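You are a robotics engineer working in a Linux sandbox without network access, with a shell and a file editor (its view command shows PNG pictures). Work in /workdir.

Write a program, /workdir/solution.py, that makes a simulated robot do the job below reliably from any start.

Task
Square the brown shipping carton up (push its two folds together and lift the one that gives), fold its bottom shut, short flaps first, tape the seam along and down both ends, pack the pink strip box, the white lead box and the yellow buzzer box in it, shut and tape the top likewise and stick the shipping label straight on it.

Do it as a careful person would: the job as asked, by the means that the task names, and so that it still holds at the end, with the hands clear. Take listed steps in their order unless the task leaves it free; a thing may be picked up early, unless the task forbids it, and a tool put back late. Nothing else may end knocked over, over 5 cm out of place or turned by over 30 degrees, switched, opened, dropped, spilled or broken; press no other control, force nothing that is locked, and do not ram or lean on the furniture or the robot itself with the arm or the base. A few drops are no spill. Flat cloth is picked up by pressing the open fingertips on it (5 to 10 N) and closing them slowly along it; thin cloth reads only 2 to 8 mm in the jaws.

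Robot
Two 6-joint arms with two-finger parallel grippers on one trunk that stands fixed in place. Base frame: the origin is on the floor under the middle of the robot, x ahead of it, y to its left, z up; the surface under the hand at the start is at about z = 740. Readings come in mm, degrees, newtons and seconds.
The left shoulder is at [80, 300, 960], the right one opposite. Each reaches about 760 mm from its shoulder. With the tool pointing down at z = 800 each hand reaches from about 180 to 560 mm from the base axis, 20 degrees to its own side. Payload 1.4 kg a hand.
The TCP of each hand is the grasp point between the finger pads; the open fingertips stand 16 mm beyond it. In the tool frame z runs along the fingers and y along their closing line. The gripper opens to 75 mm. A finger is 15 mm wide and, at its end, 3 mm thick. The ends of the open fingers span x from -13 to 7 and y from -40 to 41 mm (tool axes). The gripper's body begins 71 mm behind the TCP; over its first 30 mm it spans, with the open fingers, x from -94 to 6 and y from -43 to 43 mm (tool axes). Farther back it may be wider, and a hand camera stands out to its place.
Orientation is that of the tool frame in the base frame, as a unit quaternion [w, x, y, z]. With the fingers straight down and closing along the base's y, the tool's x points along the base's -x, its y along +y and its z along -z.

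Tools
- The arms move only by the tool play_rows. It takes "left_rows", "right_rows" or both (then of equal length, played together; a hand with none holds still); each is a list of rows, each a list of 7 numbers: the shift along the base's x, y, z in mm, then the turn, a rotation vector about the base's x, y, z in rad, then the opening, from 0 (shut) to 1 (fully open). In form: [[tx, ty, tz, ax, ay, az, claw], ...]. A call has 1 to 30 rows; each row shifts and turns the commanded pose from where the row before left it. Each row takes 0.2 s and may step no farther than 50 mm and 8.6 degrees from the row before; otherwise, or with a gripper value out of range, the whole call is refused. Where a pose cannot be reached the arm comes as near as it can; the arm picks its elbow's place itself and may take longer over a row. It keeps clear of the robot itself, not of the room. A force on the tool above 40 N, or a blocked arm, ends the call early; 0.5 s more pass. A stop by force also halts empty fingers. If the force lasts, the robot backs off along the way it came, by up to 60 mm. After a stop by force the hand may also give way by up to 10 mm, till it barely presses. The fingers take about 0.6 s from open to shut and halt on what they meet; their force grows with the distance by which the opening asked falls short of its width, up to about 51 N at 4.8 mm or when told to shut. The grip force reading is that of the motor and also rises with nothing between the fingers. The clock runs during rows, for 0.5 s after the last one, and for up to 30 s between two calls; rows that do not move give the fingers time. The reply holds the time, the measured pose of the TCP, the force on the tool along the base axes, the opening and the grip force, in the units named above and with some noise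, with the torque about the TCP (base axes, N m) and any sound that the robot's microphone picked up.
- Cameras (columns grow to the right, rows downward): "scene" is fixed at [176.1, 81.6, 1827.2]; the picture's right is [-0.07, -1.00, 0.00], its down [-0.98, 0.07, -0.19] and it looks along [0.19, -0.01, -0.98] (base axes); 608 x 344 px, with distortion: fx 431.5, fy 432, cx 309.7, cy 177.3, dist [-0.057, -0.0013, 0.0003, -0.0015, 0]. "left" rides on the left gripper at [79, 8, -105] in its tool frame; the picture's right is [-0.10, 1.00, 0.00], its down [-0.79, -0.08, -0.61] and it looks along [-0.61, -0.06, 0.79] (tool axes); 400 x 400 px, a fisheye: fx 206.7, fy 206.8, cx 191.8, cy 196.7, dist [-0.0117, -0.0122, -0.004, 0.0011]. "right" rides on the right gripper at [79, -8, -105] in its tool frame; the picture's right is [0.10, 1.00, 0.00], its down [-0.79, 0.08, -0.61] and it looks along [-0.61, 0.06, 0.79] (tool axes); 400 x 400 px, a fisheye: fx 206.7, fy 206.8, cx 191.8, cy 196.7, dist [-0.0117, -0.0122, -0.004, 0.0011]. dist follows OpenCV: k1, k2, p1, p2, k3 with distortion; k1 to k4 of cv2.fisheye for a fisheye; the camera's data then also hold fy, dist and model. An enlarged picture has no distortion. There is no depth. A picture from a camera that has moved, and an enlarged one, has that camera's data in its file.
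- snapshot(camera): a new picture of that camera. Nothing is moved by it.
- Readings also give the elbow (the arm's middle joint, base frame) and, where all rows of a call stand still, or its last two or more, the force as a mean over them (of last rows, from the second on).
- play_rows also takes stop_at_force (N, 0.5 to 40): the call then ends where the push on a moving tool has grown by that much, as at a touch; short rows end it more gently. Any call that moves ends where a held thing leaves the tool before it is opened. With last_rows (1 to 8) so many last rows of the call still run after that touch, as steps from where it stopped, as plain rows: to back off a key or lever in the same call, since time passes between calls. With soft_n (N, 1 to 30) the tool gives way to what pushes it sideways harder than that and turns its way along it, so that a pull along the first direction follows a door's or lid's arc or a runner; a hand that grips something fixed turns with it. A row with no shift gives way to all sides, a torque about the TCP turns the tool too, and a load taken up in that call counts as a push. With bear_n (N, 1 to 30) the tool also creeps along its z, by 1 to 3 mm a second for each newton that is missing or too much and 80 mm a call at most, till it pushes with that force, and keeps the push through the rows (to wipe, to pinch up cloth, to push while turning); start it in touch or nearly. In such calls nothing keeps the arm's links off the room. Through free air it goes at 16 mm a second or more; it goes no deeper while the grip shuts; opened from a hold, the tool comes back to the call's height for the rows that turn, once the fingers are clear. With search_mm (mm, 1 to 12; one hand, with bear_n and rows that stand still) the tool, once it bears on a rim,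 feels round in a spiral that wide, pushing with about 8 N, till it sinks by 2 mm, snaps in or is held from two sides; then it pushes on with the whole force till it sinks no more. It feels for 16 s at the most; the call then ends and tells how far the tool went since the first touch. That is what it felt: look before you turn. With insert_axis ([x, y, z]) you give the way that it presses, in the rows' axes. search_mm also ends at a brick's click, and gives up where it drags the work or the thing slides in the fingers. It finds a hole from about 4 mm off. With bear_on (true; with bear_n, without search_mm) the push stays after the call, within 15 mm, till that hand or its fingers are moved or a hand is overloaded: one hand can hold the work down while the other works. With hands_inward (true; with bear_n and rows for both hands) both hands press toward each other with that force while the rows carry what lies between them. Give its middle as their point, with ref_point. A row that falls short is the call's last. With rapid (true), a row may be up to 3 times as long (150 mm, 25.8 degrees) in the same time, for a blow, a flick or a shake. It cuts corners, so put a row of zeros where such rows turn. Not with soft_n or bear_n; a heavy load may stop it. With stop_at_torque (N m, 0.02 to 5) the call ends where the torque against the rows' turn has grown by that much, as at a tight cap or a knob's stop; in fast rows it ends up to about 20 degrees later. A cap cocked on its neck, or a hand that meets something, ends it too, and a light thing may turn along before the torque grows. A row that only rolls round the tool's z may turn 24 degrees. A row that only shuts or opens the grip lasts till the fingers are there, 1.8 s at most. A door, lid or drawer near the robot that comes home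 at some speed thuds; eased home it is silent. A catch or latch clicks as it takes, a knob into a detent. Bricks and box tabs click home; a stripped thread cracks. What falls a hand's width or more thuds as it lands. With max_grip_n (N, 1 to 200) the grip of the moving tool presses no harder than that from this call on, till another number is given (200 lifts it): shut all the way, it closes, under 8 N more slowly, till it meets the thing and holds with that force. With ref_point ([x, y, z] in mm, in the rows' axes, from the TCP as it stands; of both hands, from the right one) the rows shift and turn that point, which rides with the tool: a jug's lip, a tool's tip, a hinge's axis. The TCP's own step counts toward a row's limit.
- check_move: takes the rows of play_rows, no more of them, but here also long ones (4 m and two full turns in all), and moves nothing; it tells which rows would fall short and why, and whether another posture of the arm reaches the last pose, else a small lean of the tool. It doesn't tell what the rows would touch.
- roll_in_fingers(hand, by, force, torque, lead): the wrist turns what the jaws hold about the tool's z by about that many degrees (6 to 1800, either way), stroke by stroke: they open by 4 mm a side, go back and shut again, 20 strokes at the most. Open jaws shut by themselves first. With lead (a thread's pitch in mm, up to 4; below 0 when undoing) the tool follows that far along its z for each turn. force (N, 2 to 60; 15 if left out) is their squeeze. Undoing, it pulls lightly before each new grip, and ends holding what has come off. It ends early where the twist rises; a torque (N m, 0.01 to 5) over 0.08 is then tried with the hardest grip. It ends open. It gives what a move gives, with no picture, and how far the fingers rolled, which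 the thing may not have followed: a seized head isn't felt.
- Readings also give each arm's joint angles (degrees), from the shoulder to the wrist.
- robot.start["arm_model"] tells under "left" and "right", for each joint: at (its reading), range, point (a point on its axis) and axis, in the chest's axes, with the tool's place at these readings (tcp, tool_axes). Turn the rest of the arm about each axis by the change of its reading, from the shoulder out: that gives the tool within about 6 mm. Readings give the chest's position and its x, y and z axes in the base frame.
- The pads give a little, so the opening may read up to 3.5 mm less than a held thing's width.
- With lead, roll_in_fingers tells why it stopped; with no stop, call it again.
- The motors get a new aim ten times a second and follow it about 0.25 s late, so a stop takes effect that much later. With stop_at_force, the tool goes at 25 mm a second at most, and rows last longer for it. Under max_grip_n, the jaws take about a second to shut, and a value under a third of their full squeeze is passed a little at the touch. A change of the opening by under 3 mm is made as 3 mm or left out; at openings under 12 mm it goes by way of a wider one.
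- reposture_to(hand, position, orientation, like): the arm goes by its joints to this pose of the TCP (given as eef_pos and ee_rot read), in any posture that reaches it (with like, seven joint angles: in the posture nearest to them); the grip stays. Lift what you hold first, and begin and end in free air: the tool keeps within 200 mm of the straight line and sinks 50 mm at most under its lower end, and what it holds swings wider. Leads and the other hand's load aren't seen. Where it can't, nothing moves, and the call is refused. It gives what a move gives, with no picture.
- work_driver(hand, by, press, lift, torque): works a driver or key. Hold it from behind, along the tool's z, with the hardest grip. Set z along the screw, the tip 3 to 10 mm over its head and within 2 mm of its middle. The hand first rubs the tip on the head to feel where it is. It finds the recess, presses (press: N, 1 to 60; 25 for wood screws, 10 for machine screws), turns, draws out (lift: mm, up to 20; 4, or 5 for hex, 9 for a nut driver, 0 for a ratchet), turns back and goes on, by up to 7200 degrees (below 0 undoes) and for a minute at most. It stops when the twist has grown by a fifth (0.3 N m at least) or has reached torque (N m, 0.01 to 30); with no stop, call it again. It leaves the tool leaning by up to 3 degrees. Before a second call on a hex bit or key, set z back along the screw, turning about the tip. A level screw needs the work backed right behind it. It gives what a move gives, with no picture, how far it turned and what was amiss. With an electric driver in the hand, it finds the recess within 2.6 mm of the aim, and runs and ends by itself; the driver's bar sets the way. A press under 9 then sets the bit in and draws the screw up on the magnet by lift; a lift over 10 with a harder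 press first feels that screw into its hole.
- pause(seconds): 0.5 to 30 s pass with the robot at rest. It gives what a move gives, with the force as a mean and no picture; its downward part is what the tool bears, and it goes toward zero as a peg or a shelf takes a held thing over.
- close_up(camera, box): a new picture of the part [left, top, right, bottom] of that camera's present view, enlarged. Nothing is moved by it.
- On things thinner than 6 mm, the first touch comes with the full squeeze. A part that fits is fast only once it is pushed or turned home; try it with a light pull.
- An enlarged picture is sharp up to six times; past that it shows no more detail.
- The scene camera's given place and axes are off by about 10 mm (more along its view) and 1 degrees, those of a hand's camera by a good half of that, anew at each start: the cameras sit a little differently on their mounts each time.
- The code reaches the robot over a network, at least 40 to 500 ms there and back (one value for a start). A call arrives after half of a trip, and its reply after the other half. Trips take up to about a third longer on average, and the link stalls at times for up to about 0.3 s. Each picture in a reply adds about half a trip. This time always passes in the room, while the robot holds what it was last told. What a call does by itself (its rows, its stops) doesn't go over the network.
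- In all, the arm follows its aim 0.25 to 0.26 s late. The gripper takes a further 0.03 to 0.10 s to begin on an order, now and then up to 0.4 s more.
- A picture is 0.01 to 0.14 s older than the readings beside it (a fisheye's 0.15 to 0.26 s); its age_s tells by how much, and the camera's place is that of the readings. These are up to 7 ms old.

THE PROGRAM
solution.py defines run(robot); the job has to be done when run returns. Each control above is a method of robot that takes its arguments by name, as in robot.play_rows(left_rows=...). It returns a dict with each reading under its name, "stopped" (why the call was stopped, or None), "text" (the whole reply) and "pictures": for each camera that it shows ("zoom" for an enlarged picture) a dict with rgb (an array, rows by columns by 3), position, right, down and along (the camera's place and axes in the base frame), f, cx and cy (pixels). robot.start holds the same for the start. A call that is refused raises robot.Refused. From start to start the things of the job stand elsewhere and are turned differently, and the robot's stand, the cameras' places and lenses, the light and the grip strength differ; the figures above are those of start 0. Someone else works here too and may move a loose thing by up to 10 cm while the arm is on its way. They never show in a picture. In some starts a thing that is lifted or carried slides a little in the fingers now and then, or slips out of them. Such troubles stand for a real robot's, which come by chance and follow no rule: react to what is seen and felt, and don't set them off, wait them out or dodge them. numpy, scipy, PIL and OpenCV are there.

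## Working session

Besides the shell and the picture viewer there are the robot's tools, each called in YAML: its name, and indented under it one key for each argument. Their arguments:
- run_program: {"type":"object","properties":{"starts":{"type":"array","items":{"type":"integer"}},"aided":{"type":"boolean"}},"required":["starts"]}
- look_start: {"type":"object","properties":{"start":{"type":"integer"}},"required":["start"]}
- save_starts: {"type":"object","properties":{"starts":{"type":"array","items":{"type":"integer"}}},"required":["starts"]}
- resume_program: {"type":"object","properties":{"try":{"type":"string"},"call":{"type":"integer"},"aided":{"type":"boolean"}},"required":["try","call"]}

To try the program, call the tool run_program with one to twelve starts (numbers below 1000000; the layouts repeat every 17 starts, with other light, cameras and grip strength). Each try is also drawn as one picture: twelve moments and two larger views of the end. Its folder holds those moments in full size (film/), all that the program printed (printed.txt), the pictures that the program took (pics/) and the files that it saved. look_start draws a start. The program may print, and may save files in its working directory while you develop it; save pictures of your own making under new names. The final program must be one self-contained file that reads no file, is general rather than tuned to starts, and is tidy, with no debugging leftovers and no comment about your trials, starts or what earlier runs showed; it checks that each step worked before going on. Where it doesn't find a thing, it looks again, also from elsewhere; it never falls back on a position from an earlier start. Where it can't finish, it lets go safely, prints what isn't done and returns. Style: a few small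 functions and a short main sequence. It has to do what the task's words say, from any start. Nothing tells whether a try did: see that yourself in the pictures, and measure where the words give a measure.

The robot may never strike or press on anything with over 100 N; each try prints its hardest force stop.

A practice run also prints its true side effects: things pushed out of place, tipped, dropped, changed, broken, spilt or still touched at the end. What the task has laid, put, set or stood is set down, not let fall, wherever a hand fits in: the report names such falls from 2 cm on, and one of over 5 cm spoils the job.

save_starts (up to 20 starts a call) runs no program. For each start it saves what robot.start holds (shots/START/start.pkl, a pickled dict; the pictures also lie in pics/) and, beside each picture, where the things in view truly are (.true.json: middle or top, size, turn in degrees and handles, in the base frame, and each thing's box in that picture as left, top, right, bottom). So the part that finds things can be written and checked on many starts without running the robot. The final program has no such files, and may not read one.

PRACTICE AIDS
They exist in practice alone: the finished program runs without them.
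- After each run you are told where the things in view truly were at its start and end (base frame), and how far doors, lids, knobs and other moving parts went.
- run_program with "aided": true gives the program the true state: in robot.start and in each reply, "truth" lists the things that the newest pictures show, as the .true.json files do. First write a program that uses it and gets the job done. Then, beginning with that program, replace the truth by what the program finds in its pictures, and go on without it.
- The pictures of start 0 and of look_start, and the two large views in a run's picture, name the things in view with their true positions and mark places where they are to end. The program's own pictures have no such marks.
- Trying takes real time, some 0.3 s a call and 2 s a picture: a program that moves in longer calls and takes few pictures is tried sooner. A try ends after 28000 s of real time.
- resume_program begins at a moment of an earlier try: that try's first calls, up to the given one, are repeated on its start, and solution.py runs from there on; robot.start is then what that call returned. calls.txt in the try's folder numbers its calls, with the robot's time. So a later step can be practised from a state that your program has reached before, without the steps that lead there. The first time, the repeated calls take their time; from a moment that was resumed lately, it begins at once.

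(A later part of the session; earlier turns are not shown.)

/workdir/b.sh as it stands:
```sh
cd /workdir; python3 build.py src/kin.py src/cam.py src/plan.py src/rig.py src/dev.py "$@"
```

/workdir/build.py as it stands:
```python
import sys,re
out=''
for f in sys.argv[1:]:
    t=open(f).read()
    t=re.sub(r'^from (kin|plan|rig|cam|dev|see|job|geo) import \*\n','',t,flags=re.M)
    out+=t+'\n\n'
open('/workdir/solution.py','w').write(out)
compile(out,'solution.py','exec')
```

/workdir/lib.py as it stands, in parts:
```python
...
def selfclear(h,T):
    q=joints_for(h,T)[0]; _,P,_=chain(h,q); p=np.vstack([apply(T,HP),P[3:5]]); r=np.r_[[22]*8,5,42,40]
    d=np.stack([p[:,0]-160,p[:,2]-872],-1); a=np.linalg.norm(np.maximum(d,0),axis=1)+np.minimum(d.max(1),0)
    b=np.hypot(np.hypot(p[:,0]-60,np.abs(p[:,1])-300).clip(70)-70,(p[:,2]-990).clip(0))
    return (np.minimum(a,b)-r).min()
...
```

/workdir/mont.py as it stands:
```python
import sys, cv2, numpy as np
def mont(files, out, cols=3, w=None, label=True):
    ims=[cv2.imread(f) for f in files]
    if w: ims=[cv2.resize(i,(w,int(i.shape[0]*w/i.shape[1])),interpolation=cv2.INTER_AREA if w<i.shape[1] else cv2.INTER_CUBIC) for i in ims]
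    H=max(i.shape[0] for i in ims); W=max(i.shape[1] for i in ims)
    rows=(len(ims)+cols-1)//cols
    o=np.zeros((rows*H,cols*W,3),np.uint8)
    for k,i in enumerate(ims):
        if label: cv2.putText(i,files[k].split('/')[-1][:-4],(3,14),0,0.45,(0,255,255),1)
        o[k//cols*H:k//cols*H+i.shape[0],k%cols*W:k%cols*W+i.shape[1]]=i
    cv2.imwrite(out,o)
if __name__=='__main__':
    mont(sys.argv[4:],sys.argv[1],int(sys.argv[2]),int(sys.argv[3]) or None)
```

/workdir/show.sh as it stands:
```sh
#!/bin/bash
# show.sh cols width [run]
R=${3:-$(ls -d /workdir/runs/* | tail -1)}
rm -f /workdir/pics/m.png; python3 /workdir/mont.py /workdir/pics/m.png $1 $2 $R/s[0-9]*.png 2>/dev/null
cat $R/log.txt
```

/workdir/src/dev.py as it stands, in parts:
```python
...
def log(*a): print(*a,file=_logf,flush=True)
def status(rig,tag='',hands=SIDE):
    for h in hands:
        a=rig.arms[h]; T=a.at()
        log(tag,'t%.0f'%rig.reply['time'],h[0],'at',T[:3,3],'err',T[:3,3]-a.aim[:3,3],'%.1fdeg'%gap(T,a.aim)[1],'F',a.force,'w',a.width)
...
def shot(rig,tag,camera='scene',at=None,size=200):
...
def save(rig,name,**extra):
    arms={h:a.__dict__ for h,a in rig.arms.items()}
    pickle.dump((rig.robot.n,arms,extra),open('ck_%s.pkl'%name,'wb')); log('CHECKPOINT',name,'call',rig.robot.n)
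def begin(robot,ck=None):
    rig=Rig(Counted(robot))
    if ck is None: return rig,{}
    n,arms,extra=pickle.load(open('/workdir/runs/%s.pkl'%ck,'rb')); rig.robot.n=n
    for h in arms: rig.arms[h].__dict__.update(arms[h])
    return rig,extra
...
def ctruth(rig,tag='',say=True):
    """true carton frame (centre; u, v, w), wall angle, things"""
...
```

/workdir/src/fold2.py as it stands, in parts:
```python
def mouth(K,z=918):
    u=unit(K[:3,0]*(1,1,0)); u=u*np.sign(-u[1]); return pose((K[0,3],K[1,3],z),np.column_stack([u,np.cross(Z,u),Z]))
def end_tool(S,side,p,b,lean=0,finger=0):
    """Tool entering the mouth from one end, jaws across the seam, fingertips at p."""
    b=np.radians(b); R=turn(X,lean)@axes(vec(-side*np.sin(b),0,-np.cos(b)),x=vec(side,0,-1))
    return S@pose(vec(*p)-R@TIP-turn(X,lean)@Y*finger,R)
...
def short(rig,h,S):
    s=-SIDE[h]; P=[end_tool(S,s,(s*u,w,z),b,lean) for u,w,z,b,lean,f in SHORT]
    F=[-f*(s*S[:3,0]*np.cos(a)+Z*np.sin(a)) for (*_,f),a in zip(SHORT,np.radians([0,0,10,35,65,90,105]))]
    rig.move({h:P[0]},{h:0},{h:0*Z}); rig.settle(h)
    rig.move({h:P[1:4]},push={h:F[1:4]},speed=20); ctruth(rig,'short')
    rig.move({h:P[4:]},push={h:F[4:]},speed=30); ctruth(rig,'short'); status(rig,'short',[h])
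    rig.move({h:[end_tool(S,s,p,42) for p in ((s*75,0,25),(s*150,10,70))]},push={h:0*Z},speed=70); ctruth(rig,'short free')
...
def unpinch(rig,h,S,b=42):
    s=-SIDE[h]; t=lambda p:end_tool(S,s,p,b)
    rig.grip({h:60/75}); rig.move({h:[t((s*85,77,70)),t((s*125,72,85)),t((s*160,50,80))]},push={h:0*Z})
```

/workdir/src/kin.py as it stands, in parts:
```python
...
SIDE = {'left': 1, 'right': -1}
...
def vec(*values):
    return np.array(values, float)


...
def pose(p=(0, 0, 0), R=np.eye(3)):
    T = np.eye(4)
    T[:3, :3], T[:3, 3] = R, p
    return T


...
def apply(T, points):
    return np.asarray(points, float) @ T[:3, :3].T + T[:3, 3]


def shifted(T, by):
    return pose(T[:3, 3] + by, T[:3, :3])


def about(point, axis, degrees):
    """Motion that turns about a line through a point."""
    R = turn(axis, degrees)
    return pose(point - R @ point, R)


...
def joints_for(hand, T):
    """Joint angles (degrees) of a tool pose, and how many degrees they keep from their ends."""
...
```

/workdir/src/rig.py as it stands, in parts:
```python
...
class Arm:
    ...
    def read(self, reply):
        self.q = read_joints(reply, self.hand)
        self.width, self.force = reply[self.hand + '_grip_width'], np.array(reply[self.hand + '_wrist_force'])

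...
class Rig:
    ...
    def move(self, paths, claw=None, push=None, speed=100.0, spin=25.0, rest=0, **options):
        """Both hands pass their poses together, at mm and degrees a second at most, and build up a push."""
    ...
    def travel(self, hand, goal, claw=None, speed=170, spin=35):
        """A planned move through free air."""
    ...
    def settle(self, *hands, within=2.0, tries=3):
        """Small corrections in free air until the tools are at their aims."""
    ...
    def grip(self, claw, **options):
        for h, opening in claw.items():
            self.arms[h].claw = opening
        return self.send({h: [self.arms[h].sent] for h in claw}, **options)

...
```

View /workdir/start0/pics/000_scene.png

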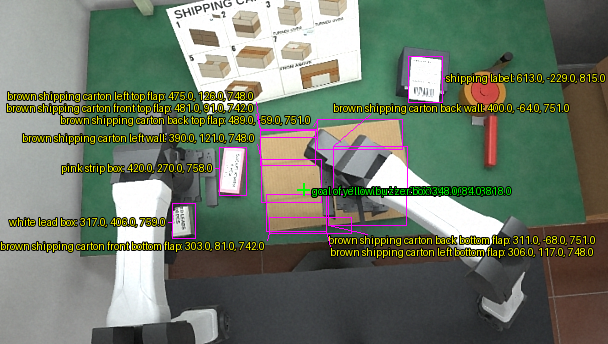

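```bash
cd /workdir; cat lib.py; python3 - <<'E'
import json
T=json.load(open('shots/0/pics/000_scene.true.json')) if __import__('os').path.exists('shots/0/pics/000_scene.true.json') else None
import glob
f=glob.glob('shots/0/**/*scene.true.json',recursive=True)[0]
T=json.load(open(f))
T=T if isinstance(T,list) else list(T.values())[0]
for t in T:
    if 'left bottom' in t['name'] or 'back top' in t['name'] or 'gun' in t['name'] or 'label' in t['name']: print(t)
E
```

```text
import sys,pickle,glob,json,os; sys.path.insert(0,'/workdir/src')
from kin import *
from cam import *
np.set_printoptions(precision=2,suppress=True,linewidth=200)
def lastrun(): return sorted(glob.glob('/workdir/runs/*'))[-1]
def draw(v,segs,T=None,scale=1,col=(255,0,255),im=None):
    if im is None: im=cv2.resize(v.rgb[:,:,::-1],None,fx=scale,fy=scale,interpolation=cv2.INTER_CUBIC)
    for a,b in segs:
        px=v.project(np.linspace(a,b,12),T)
        for p,q in zip(px[:-1],px[1:]):
            if np.isfinite(p+q).all() and np.abs(p).max()<5000: cv2.line(im,tuple(((p+.5)*scale*16-8).astype(int)),tuple(((q+.5)*scale*16-8).astype(int)),col,1,cv2.LINE_AA,4)
    return im
def grid(ims,cols,out='/workdir/pics/m.png'):
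    H=max(i.shape[0] for i in ims); W=max(i.shape[1] for i in ims); rows=(len(ims)+cols-1)//cols
    o=np.zeros((rows*H,cols*W,3),np.uint8)
    for k,i in enumerate(ims): o[k//cols*H:k//cols*H+i.shape[0],k%cols*W:k%cols*W+i.shape[1]]=i
    cv2.imwrite(out,o)
def loop(pts): return [(np.array(pts[i],float),np.array(pts[(i+1)%len(pts)],float)) for i in range(len(pts))]
def place(T,segs): return [(apply(T,a),apply(T,b)) for a,b in segs]
def boxsegs(size):
    l,w,h=np.array(size)/2; top=[(l,w,h),(-l,w,h),(-l,-w,h),(l,-w,h)]; bot=[(x,y,-h) for x,y,_ in top]
    return loop(top)+loop(bot)+[(vec(*a),vec(*b)) for a,b in zip(top,bot)]
def shots(run=None):
    out=[]
    for d in pickle.load(open((run or lastrun())+'/shots.pkl','rb')):
        v=View.__new__(View); v.__dict__.update(d); out.append(v)
    return out
def rectify(v,F,x0,x1,y0,y1,s=3,gridmm=20):
    xs=np.arange(x0,x1,1/s); ys=np.arange(y1,y0,-1/s); g=np.stack(np.meshgrid(xs,ys),-1); P=apply(F,np.dstack([g,0*g[...,0]]))
    px=np.nan_to_num(v.project(P),nan=-9).astype(np.float32); im=cv2.remap(v.rgb[:,:,::-1],px[...,0],px[...,1],cv2.INTER_CUBIC)
    for x in range(int(np.ceil(x0/gridmm))*gridmm,int(x1),gridmm):
        cv2.putText(im,str(x),(int((x-x0)*s),10),0,.33,(0,255,255),1)
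        for y in range(int(np.ceil(y0/gridmm))*gridmm,int(y1),gridmm):
            cv2.circle(im,(int((x-x0)*s),int((y1-y)*s)),1,(255,255,0),-1); cv2.putText(im,str(y),(0,int((y1-y)*s)),0,.33,(0,255,255),1)
    return im
HP=np.array([(79,8,-105),(79,-8,-105),(-10,85,-85),(-10,-85,-85),(-75,75,-85),(-75,-75,-85),(-94,43,-85),(-94,-43,-85),(0,0,0)],float)
def selfclear(h,T):
    q=joints_for(h,T)[0]; _,P,_=chain(h,q); p=np.vstack([apply(T,HP),P[3:5]]); r=np.r_[[22]*8,5,42,40]
    d=np.stack([p[:,0]-160,p[:,2]-872],-1); a=np.linalg.norm(np.maximum(d,0),axis=1)+np.minimum(d.max(1),0)
    b=np.hypot(np.hypot(p[:,0]-60,np.abs(p[:,1])-300).clip(70)-70,(p[:,2]-990).clip(0))
    return (np.minimum(a,b)-r).min()
def margin(h,T): return joints_for(h,T)[1]Traceback (most recent call last):
  File "<stdin>", line 7, in <module>
TypeError: 'float' object is not iterable
```

```bash
cd /workdir; cat > t3.py <<'E'
import sys; sys.path.insert(0,'src')
from rig import *
exec(open('src/fold2.py').read().split('SHORT=')[0])
np.set_printoptions(precision=0,suppress=True,linewidth=200)
for z in (918,843):
  for x in (350,380,410):
    for y in (-70,-40,-10):
      S=pose((x,y,z),np.column_stack([-Y,X,Z])); u=S[:3,0]; out=[]
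      for h,s,w in (('left',-1,-1),('right',1,1)):
        for b in (52,60,68):
          P=end_tool(S,s,(s*56,w*74,5),b); pv=apply(S,(0,w*72,-2))
          m=[joints_for(h,about(pv,u,w*a)@P)[1] for a in (0,30,50,62)]
          out.append('%s%d:%s'%(h[0],b,np.array(m)))
      print(z,x,y,' '.join(out))
E
python3 t3.py
```

```text
918 350 -70 l52:[46. 32. 21. 16.] l60:[38. 28. 17. 12.] l68:[31. 25. 15. 10.] r52:[37. 42. 26. 17.] r60:[28. 32. 27. 19.] r68:[20. 22. 23. 22.]
918 350 -40 l52:[43. 31. 22.  8.] l60:[36. 26. 17. 12.] l68:[29. 21. 13.  8.] r52:[38. 44. 27. 18.] r60:[30. 36. 27. 20.] r68:[21. 26. 28. 22.]
918 350 -10 l52:[41. 30. 16.  0.] l60:[34. 24. 17. 13.] l68:[28. 19. 12.  8.] r52:[39. 45. 29. 21.] r60:[31. 40. 28. 22.] r68:[23. 30. 29. 24.]
918 380 -70 l52:[50. 32. 21.  7.] l60:[43. 27. 17. 12.] l68:[37. 23. 14.  9.] r52:[35. 40. 32. 23.] r60:[28. 32. 33. 26.] r68:[20. 22. 23. 24.]
918 380 -40 l52:[47. 31. 17. -1.] l60:[40. 25. 17. 12.] l68:[33. 20. 13.  8.] r52:[38. 45. 33. 25.] r60:[29. 35. 34. 26.] r68:[21. 25. 28. 29.]
918 380 -10 l52:[44. 30.  9. -8.] l60:[37. 24. 17.  4.] l68:[29. 18. 12.  9.] r52:[39. 49. 35. 27.] r60:[31. 39. 35. 28.] r68:[23. 29. 32. 31.]
918 410 -70 l52:[48. 31. 15. -5.] l60:[41. 26. 17. 12.] l68:[35. 22. 13.  9.] r52:[30. 40. 37. 30.] r60:[28. 31. 33. 33.] r68:[20. 22. 23. 23.]
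918 410 -40 l52:[ 45.  30.   8. -11.] l60:[38. 25. 17.  7.] l68:[31. 19. 12.  8.] r52:[35. 44. 40. 32.] r60:[29. 34. 38. 34.] r68:[21. 25. 27. 28.]
918 410 -10 l52:[ 43.  29.   2. -16.] l60:[35. 24. 14. -4.] l68:[27. 18. 12.  9.] r52:[39. 47. 42. 34.] r60:[30. 38. 42. 35.] r68:[22. 28. 31. 33.]
843 350 -70 l52:[37. 32. 21. 16.] l60:[30. 28. 17. 12.] l68:[25. 25. 15. 10.] r52:[37. 36. 20. 11.] r60:[28. 32. 22. 12.] r68:[20. 22. 23. 14.]
843 350 -40 l52:[33. 31. 22. 17.] l60:[27. 26. 17. 12.] l68:[22. 21. 13.  8.] r52:[38. 36. 21. 10.] r60:[30. 36. 23.  9.] r68:[21. 26. 26.  8.]
843 350 -10 l52:[30. 30. 23. 12.] l60:[25. 24. 17. 14.] l68:[20. 19. 12.  8.] r52:[39. 38. 24. 11.] r60:[31. 37. 25.  8.] r68:[23. 30. 24.  6.]
843 380 -70 l52:[43. 32. 21. 16.] l60:[37. 27. 17. 12.] l68:[31. 23. 14.  9.] r52:[37. 40. 27. 18.] r60:[28. 32. 30. 18.] r68:[20. 22. 23. 20.]
843 380 -40 l52:[39. 31. 22. 10.] l60:[34. 25. 17. 12.] l68:[28. 20. 13.  8.] r52:[38. 43. 28. 16.] r60:[29. 35. 30. 15.] r68:[21. 25. 28. 15.]
843 380 -10 l52:[37. 30. 23.  4.] l60:[32. 24. 17. 14.] l68:[27. 18. 12.  9.] r52:[39. 45. 31. 16.] r60:[31. 39. 32. 14.] r68:[23. 29. 30. 12.]
843 410 -70 l52:[48. 31. 22.  7.] l60:[41. 26. 17. 12.] l68:[35. 22. 13.  9.] r52:[37. 40. 34. 23.] r60:[28. 31. 33. 24.] r68:[20. 22. 23. 23.]
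843 410 -40 l52:[45. 30. 21.  0.] l60:[38. 25. 17. 13.] l68:[31. 19. 12.  8.] r52:[37. 44. 36. 22.] r60:[29. 34. 38. 21.] r68:[21. 25. 27. 21.]
843 410 -10 l52:[43. 30. 15. -5.] l60:[35. 24. 18.  7.] l68:[27. 18. 12.  9.] r52:[39. 47. 38. 22.] r60:[30. 38. 39. 20.] r68:[22. 28. 31. 18.]
```

```bash
cd /workdir; python3 - <<'E'
import json,glob
f=glob.glob('shots/0/**/*scene.true.json',recursive=True)[0]
T=json.load(open(f))
T=[v for v in T.values() if isinstance(v,list)][0]
for t in T:
    if 'left bottom' in t['name'] or 'back top' in t['name'] or 'gun' in t['name'] or 'label' in t['name']: print(t)
E
cat > src/fold3.py <<'E'
def fork_in(rig,h,S,b=60):
    s=-SIDE[h]; t=lambda u,w,z:end_tool(S,s,(s*u,s*w,z),b)
    rig.move({h:[t(160,60,70),t(135,74,45)]},{h:50/75},{h:0*Z}); rig.settle(h)
    rig.move({h:[t(80,74,30),t(66,74,6)]},push={h:[0*Z,-2*Z]},speed=50); rig.settle(h); rig.grip({h:10/75}); ctruth(rig,'fork'); status(rig,'fork',[h])
def rolled(S,h,a,r,uu=66,b=60):
    s=-SIDE[h]; return about(apply(S,(0,s*75,0)),S[:3,0],s*a)@end_tool(S,s,(s*uu,s*75,r),b)
def longs(rig,S):
    L,R=rig.arms['left'],rig.arms['right']
    fork_in(rig,'right',S); rig.grip({'right':0}); unpinch(rig,'left',S); K,th,T=ctruth(rig); S=mouth(K)
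    fork_in(rig,'left',S); rig.grip({'right':10/75}); save(rig,'forked',S=S)
    roll(rig,S)
def roll(rig,S):
    rig.move({h:[rolled(S,h,a,6) for a in (15,32)] for h in SIDE},spin=12); ctruth(rig,'32'); status(rig,'32')
    rig.move({h:[rolled(S,h,45,20,72),rolled(S,h,60,36,80)] for h in SIDE},push={h:0*Z for h in SIDE},spin=12); ctruth(rig,'60')
    rig.grip({h:0 for h in SIDE}); K,th,T=ctruth(rig,'shut'); status(rig,'60'); shot(rig,'60',at=(380,-30,900),size=200); save(rig,'rolled',S=S)
def cover(rig,S):
    L,R=rig.arms['left'],rig.arms['right']; u=S[:3,0]; t=lambda p:end_tool(S,-1,p,30)
    rig.move({'left':rolled(S,'left',45,38,84)},{'left':18/75}); ctruth(rig,'unroll')
    rig.move({'left':rolled(S,'left',42,55,140)},speed=50); ctruth(rig,'out')
    rig.move({'left':[t((-140,-20,85)),t((-72,-22,75))]},{'left':1}); rig.settle('left')
    rig.move({'left':[t((-72,-20,50)),t((-72,0,36))]},speed=30); ctruth(rig,'36')
    rig.move({'left':t((-72,0,24))},{'left':60/75},{'left':-8*Z},speed=30); ctruth(rig,'touch'); status(rig,'touch')
    rig.grip({'right':14/75}); P=R.aim
    rig.move({'right':rolled(S,'right',58,48,135)},speed=40); ctruth(rig,'out'); status(rig,'out')
    rig.move({'left':t((-72,0,5))},{'left':40/75},{'left':-11*Z},speed=30); ctruth(rig,'shut'); status(rig,'shut'); shot(rig,'shut',at=(380,-30,900),size=200); save(rig,'shut',S=S)
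E
cat > src/e21.py <<'E'
def run(robot):
    rig,ex=begin(robot,'056_start0/ck_short2'); S=ex['S']; K,th,T=ctruth(rig,'begin'); S=mouth(K)
    longs(rig,S); K,th,T=ctruth(rig); S=mouth(K)
    cover(rig,S)
E
./b.sh src/fold2.py src/fold3.py src/e21.py
```

```text
{'name': 'shipping label', 'centre': [613.0, -229.0, 815.0], 'size': [76.0, 114.0, 0.0], 'yaw': -101.0, 'tilt': 0, 'foot_top_z': [814.0, 816.0], 'box': [408, 56, 442, 102]}
{'name': 'brown shipping carton left bottom flap', 'centre': [306.0, 117.0, 748.0], 'handles': [[277.0, 91.0, 749.0]], 'moves': 'turns', 'axis': [0.05, -1.0, 0.03], 'pivot': [344.0, 119.0, 748.0], 'now': 0.0, 'shut_open': [90.0, 0.0], 'box': [266, 194, 326, 231]}
{'name': 'brown shipping carton back top flap', 'centre': [489.0, -59.0, 751.0], 'handles': [[519.0, -57.0, 751.0]], 'moves': 'turns', 'axis': [-0.05, 1.0, 0.0], 'pivot': [451.0, -61.0, 751.0], 'now': 0.0, 'shut_open': [90.0, 0.0], 'box': [317, 119, 402, 149]}
```

resume_program:
  try: "056_start0"
  call: 102
  aided: true

```text
start 0: the program ran to its end; ended at 187 s after 51 calls; force stops 0; side effects: ship carton back bottom is still touched; ship carton right bottom is still touched; ship carton front bottom is still touched; picture: runs/060_start0/film.png
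truly, at the start (base frame, mm): pink strip box middle [420.0, 270.0, 758.0], turned 171.0 degrees; brown shipping carton inside top [348.0, 84.0, 818.0], turned -87.0 degrees; white lead box middle [317.0, 406.0, 759.0], turned -175.0 degrees; yellow buzzer box middle [477.0, 471.0, 757.0], turned 65.0 degrees; shipping label middle [613.0, -229.0, 815.0], turned -101.0 degrees; brown shipping carton back bottom flap middle [311.0, -68.0, 751.0], turned to 0.0 degrees (shut 90.0, open 0.0); brown shipping carton front bottom flap middle [303.0, 81.0, 742.0], turned to 0.0 degrees (shut 90.0, open 0.0); brown shipping carton left bottom flap middle [306.0, 117.0, 748.0], turned to 0.0 degrees (shut 90.0, open 0.0); brown shipping carton back wall middle [400.0, -64.0, 751.0], turned to 178.0 degrees (shut 90.0, open 0.0); brown shipping carton left wall middle [390.0, 121.0, 748.0], turned to 2.0 degrees (shut 90.0, open 0.0); brown shipping carton back top flap middle [489.0, -59.0, 751.0], turned to 0.0 degrees (shut 90.0, open 0.0); brown shipping carton front top flap middle [481.0, 91.0, 742.0], turned to 0.0 degrees (shut 90.0, open 0.0); brown shipping carton left top flap middle [475.0, 126.0, 748.0], turned to 0.0 degrees (shut 90.0, open 0.0)
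truly, at the end (base frame, mm): brown shipping carton middle [326.0, -51.0, 865.0], turned -125.0 degrees; pink strip box middle [420.0, 270.0, 758.0], turned 171.0 degrees; brown shipping carton inside top [383.0, -91.0, 920.0], turned -125.0 degrees; white lead box middle [317.0, 406.0, 759.0], turned -175.0 degrees; yellow buzzer box middle [477.0, 471.0, 757.0], turned 65.0 degrees; shipping label middle [613.0, -229.0, 815.0], turned -101.0 degrees; brown shipping carton right bottom flap middle [339.0, -154.0, 923.0], turned to 90.2 degrees (shut 90.0, open 0.0); brown shipping carton back bottom flap middle [418.0, -122.0, 963.0], turned to 39.1 degrees (shut 90.0, open 0.0); brown shipping carton back wall middle [447.0, -143.0, 887.0], turned to 92.2 degrees (shut 90.0, open 0.0); brown shipping carton left wall middle [451.0, -5.0, 876.0], turned to 87.8 degrees (shut 90.0, open 0.0); brown shipping carton left bottom flap middle [422.0, -32.0, 924.0], turned to 87.6 degrees (shut 90.0, open 0.0); brown shipping carton right wall middle [322.0, -188.0, 876.0], turned to 87.8 degrees (shut 90.0, open 0.0); brown shipping carton front bottom flap middle [326.0, -51.0, 953.0], turned to 20.3 degrees (shut 90.0, open 0.0); brown shipping carton left top flap middle [461.0, -12.0, 792.0], turned to -1.2 degrees (shut 90.0, open 0.0); brown shipping carton back top flap middle [457.0, -150.0, 799.0], turned to 1.0 degrees (shut 90.0, open 0.0); brown shipping carton right top flap middle [332.0, -195.0, 792.0], turned to -0.0 degrees (shut 90.0, open 0.0)
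truly, parts that move: brown shipping carton back bottom flap turns from 90 (shut) to 0 (open) degrees: 0 at the start, -3.7 to 49.4 on the way, 39.1 at the end; brown shipping carton front bottom flap turns from 90 (shut) to 0 (open) degrees: 0 at the start, -1.5 to 40.1 on the way, 20.3 at the end; brown shipping carton left bottom flap turns from 90 (shut) to 0 (open) degrees: 0 at the start, 0 to 89.1 on the way, 87.6 at the end; brown shipping carton back wall turns from 90 (shut) to 0 (open) degrees: 178 at the start, 91.9 to 178 on the way, 92.2 at the end; brown shipping carton left wall turns from 90 (shut) to 0 (open) degrees: 2 at the start, 2 to 88.1 on the way, 87.8 at the end; brown shipping carton back top flap turns from 90 (shut) to 0 (open) degrees: 0 at the start, -2 to 1 on the way, 1 at the end; brown shipping carton front top flap turns from 90 (shut) to 0 (open) degrees: 0 at the start, 0 to 6.5 on the way, 6.5 at the end; brown shipping carton left top flap turns from 90 (shut) to 0 (open) degrees: 0 at the start, -1.3 to 0 on the way, -1.2 at the end
```

```bash
cd /workdir; ./show.sh 2 600
```

```text
   begin th=87 bT=-2 fB=-2 fT=2 lB=61 lT=-1 rB=123 | c [382.8 -30.5 866.3] yaw -87.5 uz -0.00 v [ 0.  0. -1.] 
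   fork th=87 bT=-1 fB=-1 fT=2 lB=61 lT=-1 rB=119 | c [384.  -30.7 866.3] yaw -87.5 uz 0.00 v [ 0.  0. -1.] 
fork t143 r at [ 455.5 -109.5  923.6] err [-4.8 -0.9 -5.8] 1.8deg F [ 3.8  0.6 -0.1] w 9.2
    th=87 bB=-1 fB=-1 fT=1 lB=61 lT=-1 rB=101 | c [384.5 -32.  866.6] yaw -87.0 uz 0.00 v [ 0.  0. -1.] 
   fork th=87 bB=-2 fB=-1 lB=86 lT=-1 rB=97 | c [383.  -32.  866.7] yaw -86.8 uz -0.00 v [ 0.  0. -1.] 
fork t158 l at [306.9  45.4 929.5] err [0.5 0.  0.1] 0.1deg F [ 1.3 -0.8 -1.2] w 10.0
CHECKPOINT forked call 127
   32 th=88 bB=25 fB=21 lB=89 lT=-1 rB=100 | c [385.  -32.5 866.3] yaw -87.9 uz 0.00 v [ 0. -0. -1.] 
32 t162 l at [318.9  42.  929.2] err [ 7.5 -3.7  1.5] 3.3deg F [-4.4 -1.2  1.7] w 10.4
32 t162 r at [ 448.  -108.6  921.8] err [-9.6  1.  -5.8] 3.2deg F [ 3.1 -0.6  2.8] w 10.4
STOP stopped in row 12 (right hand): the held thing left the tool; the commanded pose is now the measured one
   60 th=87 bB=47 fB=40 lB=89 lT=-1 rB=94 | c [385.  -35.5 866.6] yaw -103.6 uz 0.00 v [-0.  0. -1.] 
   shut th=87 bB=48 fB=40 lB=88 lT=-1 rB=93 | c [386.4 -38.5 868.2] yaw -103.3 uz 0.01 v [-0.01 -0.01 -1.  ] 
60 t167 l at [352.2  50.2 931.6] err [ 3.5 -2.3  0.7] 3.8deg F [-1.4  1.8  1.3] w 6.0
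60 t167 r at [ 424.5 -127.   927.1] err [ 0.5 -0.4  1. ] 1.9deg F [ 1.6 -0.8 -0.6] w 6.0
CHECKPOINT rolled call 134
    th=87 bB=48 fB=40 lB=88 lT=-1 rB=93 | c [386.5 -38.5 868.2] yaw -103.3 uz 0.01 v [-0.01 -0.01 -1.  ] 
UNREACHABLE left [366.2  68.4 948.7] (array([-17.6,  54. ,  55. , 110.1, -62.9,  83.3]), np.float64(-22.05165034799606))
   unroll th=87 bB=49 fB=36 lB=88 lT=-1 rB=93 | c [413.3 -52.4 869.3] yaw -109.4 uz 0.03 v [-0.01 -0.03 -1.  ] 
UNREACHABLE left [388.5 120.6 962.9] (array([-10.3,  57.8,  45.1, 122.7, -57.9,  94.2]), np.float64(-34.701917706040945))
   out th=88 bB=49 fB=18 lB=88 lT=-1 rB=91 | c [415.9 -45.  879.7] yaw -103.5 uz 0.02 v [ 0.18 -0.07 -0.98] 
UNREACHABLE left [389.8 119.9 967.9] (array([-11.1,  54.2,  46.8, 118.1, -55.9,  91.3]), np.float64(-30.13887889876534))
   36 th=87 bB=49 fB=18 lB=88 lT=-1 rB=91 | c [415.3 -44.8 880.1] yaw -103.1 uz 0.03 v [ 0.18 -0.07 -0.98] 
   touch th=87 bB=49 fB=19 lB=89 lT=-1 rB=91 | c [413.4 -44.3 878.8] yaw -103.1 uz 0.03 v [ 0.17 -0.07 -0.98] 
touch t182 l at [391.6  46.5 940.3] err [-13.9   4.6 -14. ] 5.4deg F [-0.7 -0.2  6.5] w 59.6
touch t182 r at [ 440.4 -128.3  952. ] err [16.4 -1.7 25.9] 5.6deg F [2.6 0.6 1.5] w 3.2
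   out th=88 bB=39 fB=18 lB=88 lT=-1 rB=90 | c [386.  -96.3 876.3] yaw -125.0 uz 0.00 v [ 0.12 -0.08 -0.99] 
out t185 l at [399.4  45.5 930.5] err [ -6.1   3.6 -23.9] 4.2deg F [ 0.  -1.1  1.4] w 59.8
out t185 r at [ 379.7 -188.9  949.5] err [-1.2  2.7  3.2] 1.2deg F [2.8 0.9 0.1] w 14.0
   shut th=88 bB=39 fB=20 lB=88 lT=-1 rB=90 | c [386.3 -96.7 876. ] yaw -125.2 uz -0.00 v [ 0.12 -0.08 -0.99] 
shut t187 l at [395.2  52.1 908. ] err [-10.3  10.2 -27.3] 6.5deg F [ 0.6 -0.8  6.3] w 39.8
shut t187 r at [ 380.1 -190.3  949. ] err [-0.8  1.3  2.7] 0.9deg F [ 4.2  1.3 -0.4] w 14.0
CHECKPOINT shut call 153
```

```bash
cd /workdir; cat > t3.py <<'E'
from lib import *
from rig import *
exec(open('src/fold2.py').read().split('SHORT=')[0])
np.set_printoptions(precision=0,suppress=True,linewidth=200)
for z in (918,843):
  for x in (360,390):
    for y in (20,50,80):
      S=pose((x,y,z),np.column_stack([-Y,X,Z])); u=S[:3,0]; out=[]
      for h,s,w,A in (('left',-1,1,(35,60,78)),('right',1,-1,(35,50,60))):
        for b in (58,68):
          P=end_tool(S,s,(s*88,w*75,45),b); pv=apply(S,(0,w*75,0))
          m=[joints_for(h,about(pv,u,w*a)@P)[1] for a in A]; c=min(selfclear(h,about(pv,u,w*a)@P) for a in (0,)+A)
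          out.append('%s%d:%s c%.0f'%(h[0],b,np.array(m),c))
      print(z,x,y,' '.join(out))
E
python3 t3.py; cat src/e16.py src/e17.py
```

```text
918 360 20 l58:[38. 17.  3.] c26 l68:[25. 20.  4.] c45 r58:[23.  5. -9.] c117 r68:[16. 13.  7.] c108
918 360 50 l58:[34. 17.  4.] c20 l68:[21. 20.  7.] c43 r58:[24. 14.  0.] c123 r68:[17. 12.  9.] c110
918 360 80 l58:[28. 18.  6.] c18 l68:[18. 16. 12.] c45 r58:[24. 18. 11.] c123 r68:[19. 13.  9.] c110
918 390 20 l58:[37. 23.  7.] c55 l68:[25. 26.  8.] c75 r58:[ 17.  -2. -16.] c138 r68:[16. 13. -1.] c130
918 390 50 l58:[33. 23.  9.] c49 l68:[21. 22. 11.] c73 r58:[24.  6. -9.] c144 r68:[16. 12.  9.] c130
918 390 80 l58:[28. 24. 12.] c48 l68:[18. 16. 15.] c74 r58:[24. 16.  0.] c144 r68:[18. 12.  9.] c130
843 360 20 l58:[ 32.  13. -27.] c-5 l68:[ 25.  15. -22.] c14 r58:[24. 18.  4.] c63 r68:[16. 13. 11.] c50
843 360 50 l58:[ 32.  12. -28.] c-5 l68:[ 21.  17. -20.] c15 r58:[24. 19. 13.] c63 r68:[17. 12.  9.] c50
843 360 80 l58:[ 28.  12. -25.] c-4 l68:[ 18.  16. -13.] c18 r58:[24. 18. 14.] c63 r68:[19. 13.  9.] c50
843 390 20 l58:[ 37.  20. -18.] c22 l68:[ 25.  21. -14.] c44 r58:[24. 11. -4.] c81 r68:[16. 13. 11.] c70
843 390 50 l58:[ 33.  19. -18.] c22 l68:[ 21.  22. -11.] c44 r58:[24. 19.  3.] c81 r68:[16. 12.  9.] c70
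843 390 80 l58:[ 28.  19. -15.] c22 l68:[18. 16. -6.] c47 r58:[24. 18. 13.] c81 r68:[18. 12.  9.] c70
def run(robot):
    rig,ex=begin(robot); rng=np.random.default_rng(2); out=[]
    for h in ('right','left'):
        o='left' if h=='right' else 'right'
        rig.swing({o:chain(o,vec(50*SIDE[o],0,95,80,0,0))[0],h:chain(h,vec(-20*SIDE[h],10,95,70,0,0))[0]}); q0=joints_for(h,rig.arms[h].sent)[0]; n=0
        while n<450:
            q=rng.uniform(JOINT_LOW+3,JOINT_HIGH-3); q[0]=rng.uniform(-85,50)*SIDE[h]
            T=chain(h,q)[0]; P=apply(T,HAND_PTS)
            if not(T[2,2]<0.1 and 745<T[2,3]<1080 and 90<P[:,0].min()<230 and P[:,2].min()>735 and T[0,3]>170): continue
            if np.abs(joints_for(h,T)[0]-q).max()>1: continue
            c=float(rng.integers(2)); prev=rig.arms[h].sent; rows=[]
            for s in np.linspace(0,1,7)[1:]:
                B=chain(h,q0+s*(q-q0))[0]; rows.append(np.r_[B[:3,3]-prev[:3,3],rotvec(B[:3,:3]@prev[:3,:3].T),c].tolist()); prev=B
            try: out.append((h,q,c,robot.check_move(**{h+'_rows':rows})['text'])); n+=1
            except robot.Refused as e: pass
    pickle.dump(out,open('chk.pkl','wb')); log(len(out))
def run(robot):
    rig,ex=begin(robot,'047_start0/ck_held'); L,R=rig.arms['left'],rig.arms['right']; S,th=ex['S'],ex['th']
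    lt=lambda p:end_tool(S,-1,p,48,38); u=S[:3,0]
    def wall(t,d=100,o=10,h=-20):
        t=np.radians(t); return (-110-d*np.cos(t)-o*np.sin(t),75-d*np.sin(t)+o*np.cos(t),h)
    rig.travel('left',lt(wall(th,o=60,h=40)),1)
    rig.move({'left':lt(wall(th,o=35))}); rig.settle('left'); now=th
    for top in (104,125,150):
        rig.move({'left':[lt(wall(t)) for t in np.linspace(now,top,8)]},push={'left':[3*u]*8},speed=50); ctruth(rig,'pushed %d'%top); status(rig,'wall')
        shot(rig,'p%d'%top,at=(380,0,900),size=200)
        now=40
        rig.move({'left':[lt(wall(t,o=20)) for t in np.linspace(top,now,8)]},push={'left':0*u},speed=50); ctruth(rig,'released')
        rig.robot.pause(seconds=5); ctruth(rig,'later')
```

```bash
cd /workdir; cat > src/fold3.py <<'E'
def flap_tool(S,h,a,r,u,b=62):
    """The left hand's fingers astride the far long flap, the right hand's astride the near one; the flap folded by a."""
    s=SIDE[h]; return about(apply(S,(0,s*75,0)),S[:3,0],s*a)@end_tool(S,-s,(-s*u,s*75,r),b)
def fork_in(rig,h,S):
    rig.move({h:[flap_tool(S,h,0,70,160),flap_tool(S,h,0,48,138)]},{h:50/75},{h:0*Z}); rig.settle(h)
    rig.move({h:[flap_tool(S,h,0,32,84),flap_tool(S,h,0,7,66)]},push={h:[0*Z,-2*Z]},speed=50); rig.settle(h); rig.grip({h:0}); ctruth(rig,'fork'); status(rig,'fork',[h])
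def roll(rig,S):
    rig.move({h:[flap_tool(S,h,a,7,66) for a in (13,26,38)] for h in SIDE},spin=12); ctruth(rig,'38'); status(rig,'38')
    for h in SIDE:
        rig.grip({h:16/75})
        for _ in range(2):
            if rig.move({h:flap_tool(S,h,34,46,88)},push={h:0*Z},speed=50): break
        rig.settle(h); rig.grip({h:0}); ctruth(rig,'regrip')
    rig.move({'left':[flap_tool(S,'left',a,46,88) for a in (46,58,68,74)],'right':[flap_tool(S,'right',a,46,88) for a in (40,46,52,56)]},spin=14); ctruth(rig,'rolled'); status(rig,'rolled')
    shot(rig,'60',at=(380,50,900),size=200); save(rig,'rolled',S=S)
def cover(rig,S):
    L,R=rig.arms['left'],rig.arms['right']; u=S[:3,0]; t=lambda p:end_tool(S,-1,p,30)
    rig.move({'left':flap_tool(S,'left',55,48,92)},{'left':22/75}); ctruth(rig,'unroll')
    rig.move({'left':flap_tool(S,'left',50,62,135)},speed=50); ctruth(rig,'out')
    rig.move({'left':[t((-135,10,80)),t((-72,4,72))]},{'left':1}); rig.settle('left')
    rig.move({'left':t((-72,0,36))},speed=30); ctruth(rig,'36')
    rig.move({'left':t((-72,0,26))},{'left':56/75},{'left':-7*Z},speed=30); ctruth(rig,'touch'); status(rig,'touch')
    rig.grip({'right':22/75})
    rig.move({'right':flap_tool(S,'right',58,56,135)},speed=40); ctruth(rig,'out'); status(rig,'out')
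    rig.move({'left':t((-72,0,5))},{'left':40/75},{'left':-11*Z},speed=30); ctruth(rig,'shut'); status(rig,'shut'); shot(rig,'shut',at=(380,50,900),size=200); save(rig,'shut',S=S)
E
cat > src/e21.py <<'E'
def run(robot):
    rig,ex=begin(robot,'047_start0/ck_held'); L,R=rig.arms['left'],rig.arms['right']; K,th,T=ctruth(rig,'begin')
    d=vec(385-K[0,3],55-K[1,3],0); A=R.aim
    rig.move({'left':shifted(L.aim,90*Y)})
    rig.move({'right':[shifted(A,6*Z),shifted(A,d+6*Z),shifted(A,d)]},speed=50); rig.settle('right'); K,th,T=ctruth(rig,'moved'); S=shifted(ex['S'],d); log(S[:3,3])
    lt=lambda p:end_tool(S,-1,p,48,finger=38); u=S[:3,0]
    def wall(t,d=100,o=10,h=-20):
        t=np.radians(t); return (-110-d*np.cos(t)-o*np.sin(t),75-d*np.sin(t)+o*np.cos(t),h)
    rig.travel('left',lt(wall(th,o=60,h=40)),1)
    rig.move({'left':lt(wall(th,o=35))}); rig.settle('left')
    rig.move({'left':[lt(wall(t)) for t in np.linspace(th,122,12)],'right':shifted(R.aim,-9*Z)},push={'left':[3*u]*12},speed=60); ctruth(rig,'pushed')
    rig.move({'left':lt((-185,10,10))},push={'left':0*u},speed=70); ctruth(rig,'rest')
    short(rig,'left',S); K,th,T=ctruth(rig,'later'); save(rig,'short1',S=S)
    if T['c left bottom flap']['now']<45: return
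    fork_in(rig,'left',S); unpinch(rig,'right',S); K,th,T=ctruth(rig,'handed'); S=mouth(K)
    short(rig,'right',S); K,th,T=ctruth(rig,'later'); S=mouth(K); save(rig,'short2',S=S)
    fork_in(rig,'right',S); save(rig,'forked',S=S)
    roll(rig,S); K,th,T=ctruth(rig); S=mouth(K)
    cover(rig,S)
E
./b.sh src/fold2.py src/fold3.py src/e21.py
```

```text
(no output)
```

resume_program:
  try: "047_start0"
  call: 60
  aided: true

```text
start 0: the program ran to its end; ended at 188 s after 92 calls; force stops 1, the hardest at 42 N; side effects: ship carton is still touched; ship carton front bottom is still touched; ship carton right bottom is still touched; picture: runs/061_start0/film.png
truly, at the start (base frame, mm): pink strip box middle [420.0, 270.0, 758.0], turned 171.0 degrees; brown shipping carton inside top [348.0, 84.0, 818.0], turned -87.0 degrees; white lead box middle [317.0, 406.0, 759.0], turned -175.0 degrees; yellow buzzer box middle [477.0, 471.0, 757.0], turned 65.0 degrees; shipping label middle [613.0, -229.0, 815.0], turned -101.0 degrees; brown shipping carton back bottom flap middle [311.0, -68.0, 751.0], turned to 0.0 degrees (shut 90.0, open 0.0); brown shipping carton front bottom flap middle [303.0, 81.0, 742.0], turned to 0.0 degrees (shut 90.0, open 0.0); brown shipping carton left bottom flap middle [306.0, 117.0, 748.0], turned to 0.0 degrees (shut 90.0, open 0.0); brown shipping carton back wall middle [400.0, -64.0, 751.0], turned to 178.0 degrees (shut 90.0, open 0.0); brown shipping carton left wall middle [390.0, 121.0, 748.0], turned to 2.0 degrees (shut 90.0, open 0.0); brown shipping carton back top flap middle [489.0, -59.0, 751.0], turned to 0.0 degrees (shut 90.0, open 0.0); brown shipping carton front top flap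 middle [481.0, 91.0, 742.0], turned to 0.0 degrees (shut 90.0, open 0.0); brown shipping carton left top flap middle [475.0, 126.0, 748.0], turned to 0.0 degrees (shut 90.0, open 0.0)
truly, at the end (base frame, mm): brown shipping carton middle [545.0, 47.0, 881.0], turned -71.0 degrees; pink strip box middle [420.0, 270.0, 758.0], turned 171.0 degrees; brown shipping carton inside top [612.0, 72.0, 934.0], turned -71.0 degrees; white lead box middle [317.0, 406.0, 759.0], turned -175.0 degrees; yellow buzzer box middle [477.0, 471.0, 757.0], turned 65.0 degrees; shipping label middle [613.0, -229.0, 815.0], turned -101.0 degrees; brown shipping carton right bottom flap middle [639.0, -1.0, 938.0], turned to 89.9 degrees (shut 90.0, open 0.0); brown shipping carton front bottom flap middle [530.0, 43.0, 969.0], turned to -8.1 degrees (shut 90.0, open 0.0); brown shipping carton right wall middle [655.0, -36.0, 892.0], turned to 87.4 degrees (shut 90.0, open 0.0); brown shipping carton front top flap middle [551.0, 47.0, 793.0], turned to -6.9 degrees (shut 90.0, open 0.0); brown shipping carton right top flap middle [665.0, -35.0, 808.0], turned to -0.2 degrees (shut 90.0, open 0.0); brown shipping carton left bottom flap middle [584.0, 141.0, 952.0], turned to 63.2 degrees (shut 90.0, open 0.0); brown shipping carton back bottom flap middle [685.0, 91.0, 988.0], turned to -5.4 degrees (shut 90.0, open 0.0); brown shipping carton back wall middle [691.0, 92.0, 899.0], turned to 92.6 degrees (shut 90.0, open 0.0); brown shipping carton left wall middle [582.0, 175.0, 888.0], turned to 87.4 degrees (shut 90.0, open 0.0); brown shipping carton back top flap middle [697.0, 92.0, 811.0], turned to 6.9 degrees (shut 90.0, open 0.0)
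truly, parts that move: brown shipping carton back bottom flap turns from 90 (shut) to 0 (open) degrees: 0 at the start, -5.4 to 17.2 on the way, -5.4 at the end; brown shipping carton front bottom flap turns from 90 (shut) to 0 (open) degrees: 0 at the start, -10.7 to 6 on the way, -8.1 at the end; brown shipping carton left bottom flap turns from 90 (shut) to 0 (open) degrees: 0 at the start, 0 to 121.6 on the way, 63.2 at the end; brown shipping carton back wall turns from 90 (shut) to 0 (open) degrees: 178 at the start, 68.7 to 178 on the way, 92.6 at the end; brown shipping carton left wall turns from 90 (shut) to 0 (open) degrees: 2 at the start, 2 to 111.3 on the way, 87.4 at the end; brown shipping carton back top flap turns from 90 (shut) to 0 (open) degrees: 0 at the start, -2.6 to 6.9 on the way, 6.9 at the end; brown shipping carton front top flap turns from 90 (shut) to 0 (open) degrees: 0 at the start, -9.5 to 12.6 on the way, -6.9 at the end; brown shipping carton left top flap turns from 90 (shut) to 0 (open) degrees: 0 at the start, -2.2 to 0 on the way, -1.1 at the end
```

```bash
cd /workdir; ./show.sh 2 600
```

```text
   begin th=37 bB=-3 lT=-1 rB=-1 | c [414.2  33.  868. ] yaw -87.8 uz 0.00 v [ 0.03  0.   -1.  ] 
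UNREACHABLE left [ 462.  275. 1031.] (array([  6.1,  35.7,  47.5, 101.5, -37.7,  97.7]), np.float64(-13.504911790199472))
   moved th=40 bB=-3 fT=1 rB=-1 | c [396.8  49.9 869.5] yaw -89.4 uz -0.00 v [ 0.06  0.   -1.  ] 
[355.8  -3.2 918. ]
UNREACHABLE left [ 441.5  262.3 1014.6] (array([  5.9,  27.7,  65. ,  92.5, -41.1,  97.8]), np.float64(-4.45801837843571))
   pushed th=111 fT=1 lB=4 lT=-1 rB=-1 | c [372.9 -34.5 866.3] yaw -88.9 uz 0.00 v [ 0. -0. -1.] 
   rest th=79 lB=1 lT=-1 rB=-1 | c [368.5   6.7 866.3] yaw -89.0 uz 0.00 v [-0. -0. -1.] 
   short th=82 fB=-3 lB=41 lT=-1 rB=-1 | c [368.    2.  866.3] yaw -89.4 uz -0.00 v [-0.  0. -1.] 
   short th=87 bT=-2 fB=-2 fT=1 lB=122 lT=-1 rB=-1 | c [364.   -2.5 866.3] yaw -89.5 uz 0.00 v [-0. -0. -1.] 
short t105 l at [361.3  62.3 898.6] err [ 5.5 -7.4 -2.3] 2.7deg F [-0.8 -1.8  3.8] w 0.0
   short free th=87 bT=-1 fB=-2 lB=63 lT=-1 rB=-1 | c [365.   -2.  866.3] yaw -89.9 uz 0.00 v [ 0. -0. -1.] 
   later th=87 bT=-1 fB=-2 lB=63 lT=-1 rB=-1 | c [365.   -2.  866.3] yaw -89.9 uz 0.00 v [ 0. -0. -1.] 
CHECKPOINT short1 call 83
   fork th=87 bT=-2 fB=-2 lB=84 lT=-1 rB=-1 | c [357.7  -3.2 866.3] yaw -87.6 uz -0.00 v [ 0.  0. -1.] 
fork t117 l at [440.3  80.3 929.2] err [ 9.5  2.  -0.6] 2.3deg F [3.4 1.1 1.9] w 2.8
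   handed th=87 bT=-2 fB=-2 fT=2 lB=84 lT=-1 | c [356.   -4.3 866.3] yaw -87.8 uz -0.00 v [ 0.  0. -1.] 
   short th=87 bT=-2 fB=-2 lB=70 lT=-1 rB=47 | c [355.   -4.  866.3] yaw -87.9 uz 0.00 v [ 0. -0. -1.] 
   short th=87 bT=-2 fB=-2 fT=3 lB=70 rB=127 | c [352.9  -4.2 866.3] yaw -88.1 uz -0.00 v [ 0.  0. -1.] 
short t134 r at [354.3 -76.7 896.4] err [-4.5  0.5 -4.5] 1.0deg F [1.  2.3 4. ] w 0.0
   short free th=87 bT=-2 fB=-2 lB=69 lT=-1 rB=114 | c [352.5  -4.7 866.3] yaw -88.1 uz -0.00 v [-0.  0. -1.] 
   later th=87 bT=-2 fB=-2 lB=69 lT=-1 rB=114 | c [352.5  -4.7 866.3] yaw -88.1 uz -0.00 v [-0.  0. -1.] 
CHECKPOINT short2 call 105
   fork th=87 lB=69 lT=-1 rB=108 | c [356.   -4.  866.6] yaw -87.4 uz -0.00 v [ 0.  0. -1.] 
fork t147 r at [272.8 -89.  926.6] err [-7.3 -0.3 -3.3] 1.2deg F [ 1.4 -0.6  0. ] w 2.8
CHECKPOINT forked call 114
STOP stopped in row 16 (left hand): the force on the tool passed its limit at 42 N (the readings are from after the stop); the commanded pose is now the measured one
   38 th=88 bB=8 fB=1 fT=9 lB=71 lT=-1 rB=86 | c [372.8  20.8 868.1] yaw -67.7 uz 0.02 v [ 0.02 -0.01 -1.  ] 
38 t151 l at [418.7 124.3 930.2] err [0. 0. 0.] 0.0deg F [ 2.9  7.6 10.1] w 3.4
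38 t151 r at [320.3 -83.6 928.7] err [0. 0. 0.] 0.0deg F [-0.2 -6.9  3.8] w 6.0
   regrip th=88 bB=9 fB=2 fT=-1 lB=72 lT=-1 rB=87 | c [380.8  31.3 879. ] yaw -65.9 uz 0.02 v [ 0.14  0.04 -0.99] 
   regrip th=88 bB=11 fB=2 lB=72 lT=-1 rB=87 | c [377.5  23.5 887.2] yaw -64.4 uz 0.02 v [ 0.08  0.02 -1.  ] 
UNREACHABLE right [ 323.  -109.3  946.4] (array([ 10.5,  39.8,  86.8,  97.2,  68.7, -76.6]), np.float64(-9.198632815593541))
STOP stopped in row 9 (left hand): the arm was blocked; the commanded pose is now the measured one
   rolled th=87 bB=17 fT=11 lB=74 lT=-1 rB=88 | c [374.7  24.  873.5] yaw -59.4 uz 0.08 v [ 0.04 -0.06 -1.  ] 
rolled t168 l at [401.7 134.4 929.3] err [0. 0. 0.] 0.0deg F [2.3 9.8 9.1] w 5.6
rolled t168 r at [331.1 -84.1 941.1] err [0. 0. 0.] 0.0deg F [-0.1 -6.2  2.5] w 15.8
CHECKPOINT rolled call 133
    th=87 bB=17 fT=11 lB=74 lT=-1 rB=88 | c [375.3  24.  873.7] yaw -59.4 uz 0.08 v [ 0.05 -0.06 -1.  ] 
   unroll th=87 bB=16 fB=1 fT=12 lB=75 lT=-2 rB=88 | c [356.5  29.9 886.4] yaw -51.3 uz 0.13 v [ 0.2  -0.01 -0.98] 
   out th=87 bB=10 fB=2 fT=2 lB=75 lT=-1 rB=88 | c [344.7  66.8 897.1] yaw -46.9 uz 0.15 v [ 0.29  0.08 -0.95] 
   36 th=89 bB=-5 fB=6 lB=75 lT=-1 rB=88 | c [380.5  15.9 879.6] yaw -74.9 uz -0.01 v [-0.18 -0.04 -0.98] 
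   touch th=89 bB=-5 fB=6 lB=75 lT=-1 rB=88 | c [385.6  16.  876. ] yaw -75.0 uz -0.00 v [-0.16 -0.04 -0.99] 
touch t181 l at [326.6  96.7 945.7] err [ -6.6   1.6 -10.7] 6.1deg F [-1.2  0.7  7.9] w 56.0
touch t181 r at [333.  -82.5 948.6] err [1.9 1.6 7.5] 4.3deg F [-2.1  0.6  0.5] w 2.8
UNREACHABLE right [ 431.8 -117.5  950.3] (array([  13.4,   82.3,   13.8,  152.7,   46.5, -103.2]), np.float64(-126.2723425845213))
STOP stopped in row 15 (right hand): the arm was blocked (hand on something outside); the commanded pose is now the measured one
   out th=87 bB=-5 bT=5 fB=-10 fT=-7 lB=63 rB=90 | c [609.9  67.6 868. ] yaw -71.3 uz 0.00 v [ 0.02  0.   -1.  ] 
out t186 l at [323.2 105.1 929.1] err [0. 0. 0.] 0.0deg F [ 0.8 -0.3 -0.1] w 56.0
out t186 r at [558.6 -38.6 935.3] err [0. 0. 0.] 0.0deg F [-2.8 -0.6 -1.9] w 21.8
   shut th=87 bB=-5 bT=7 fB=-8 fT=-7 lB=63 rB=90 | c [618.4  69.2 890.1] yaw -70.7 uz 0.02 v [ 0.11  0.02 -0.99] 
shut t188 l at [301.7 117.7 904. ] err [-31.6  22.6 -31.4] 10.1deg F [ 1.  -1.8  1. ] w 40.0
shut t188 r at [559.  -38.5 938.3] err [0.3 0.1 3. ] 0.6deg F [-9.1 -2.7 -1.2] w 21.6
CHECKPOINT shut call 152
```

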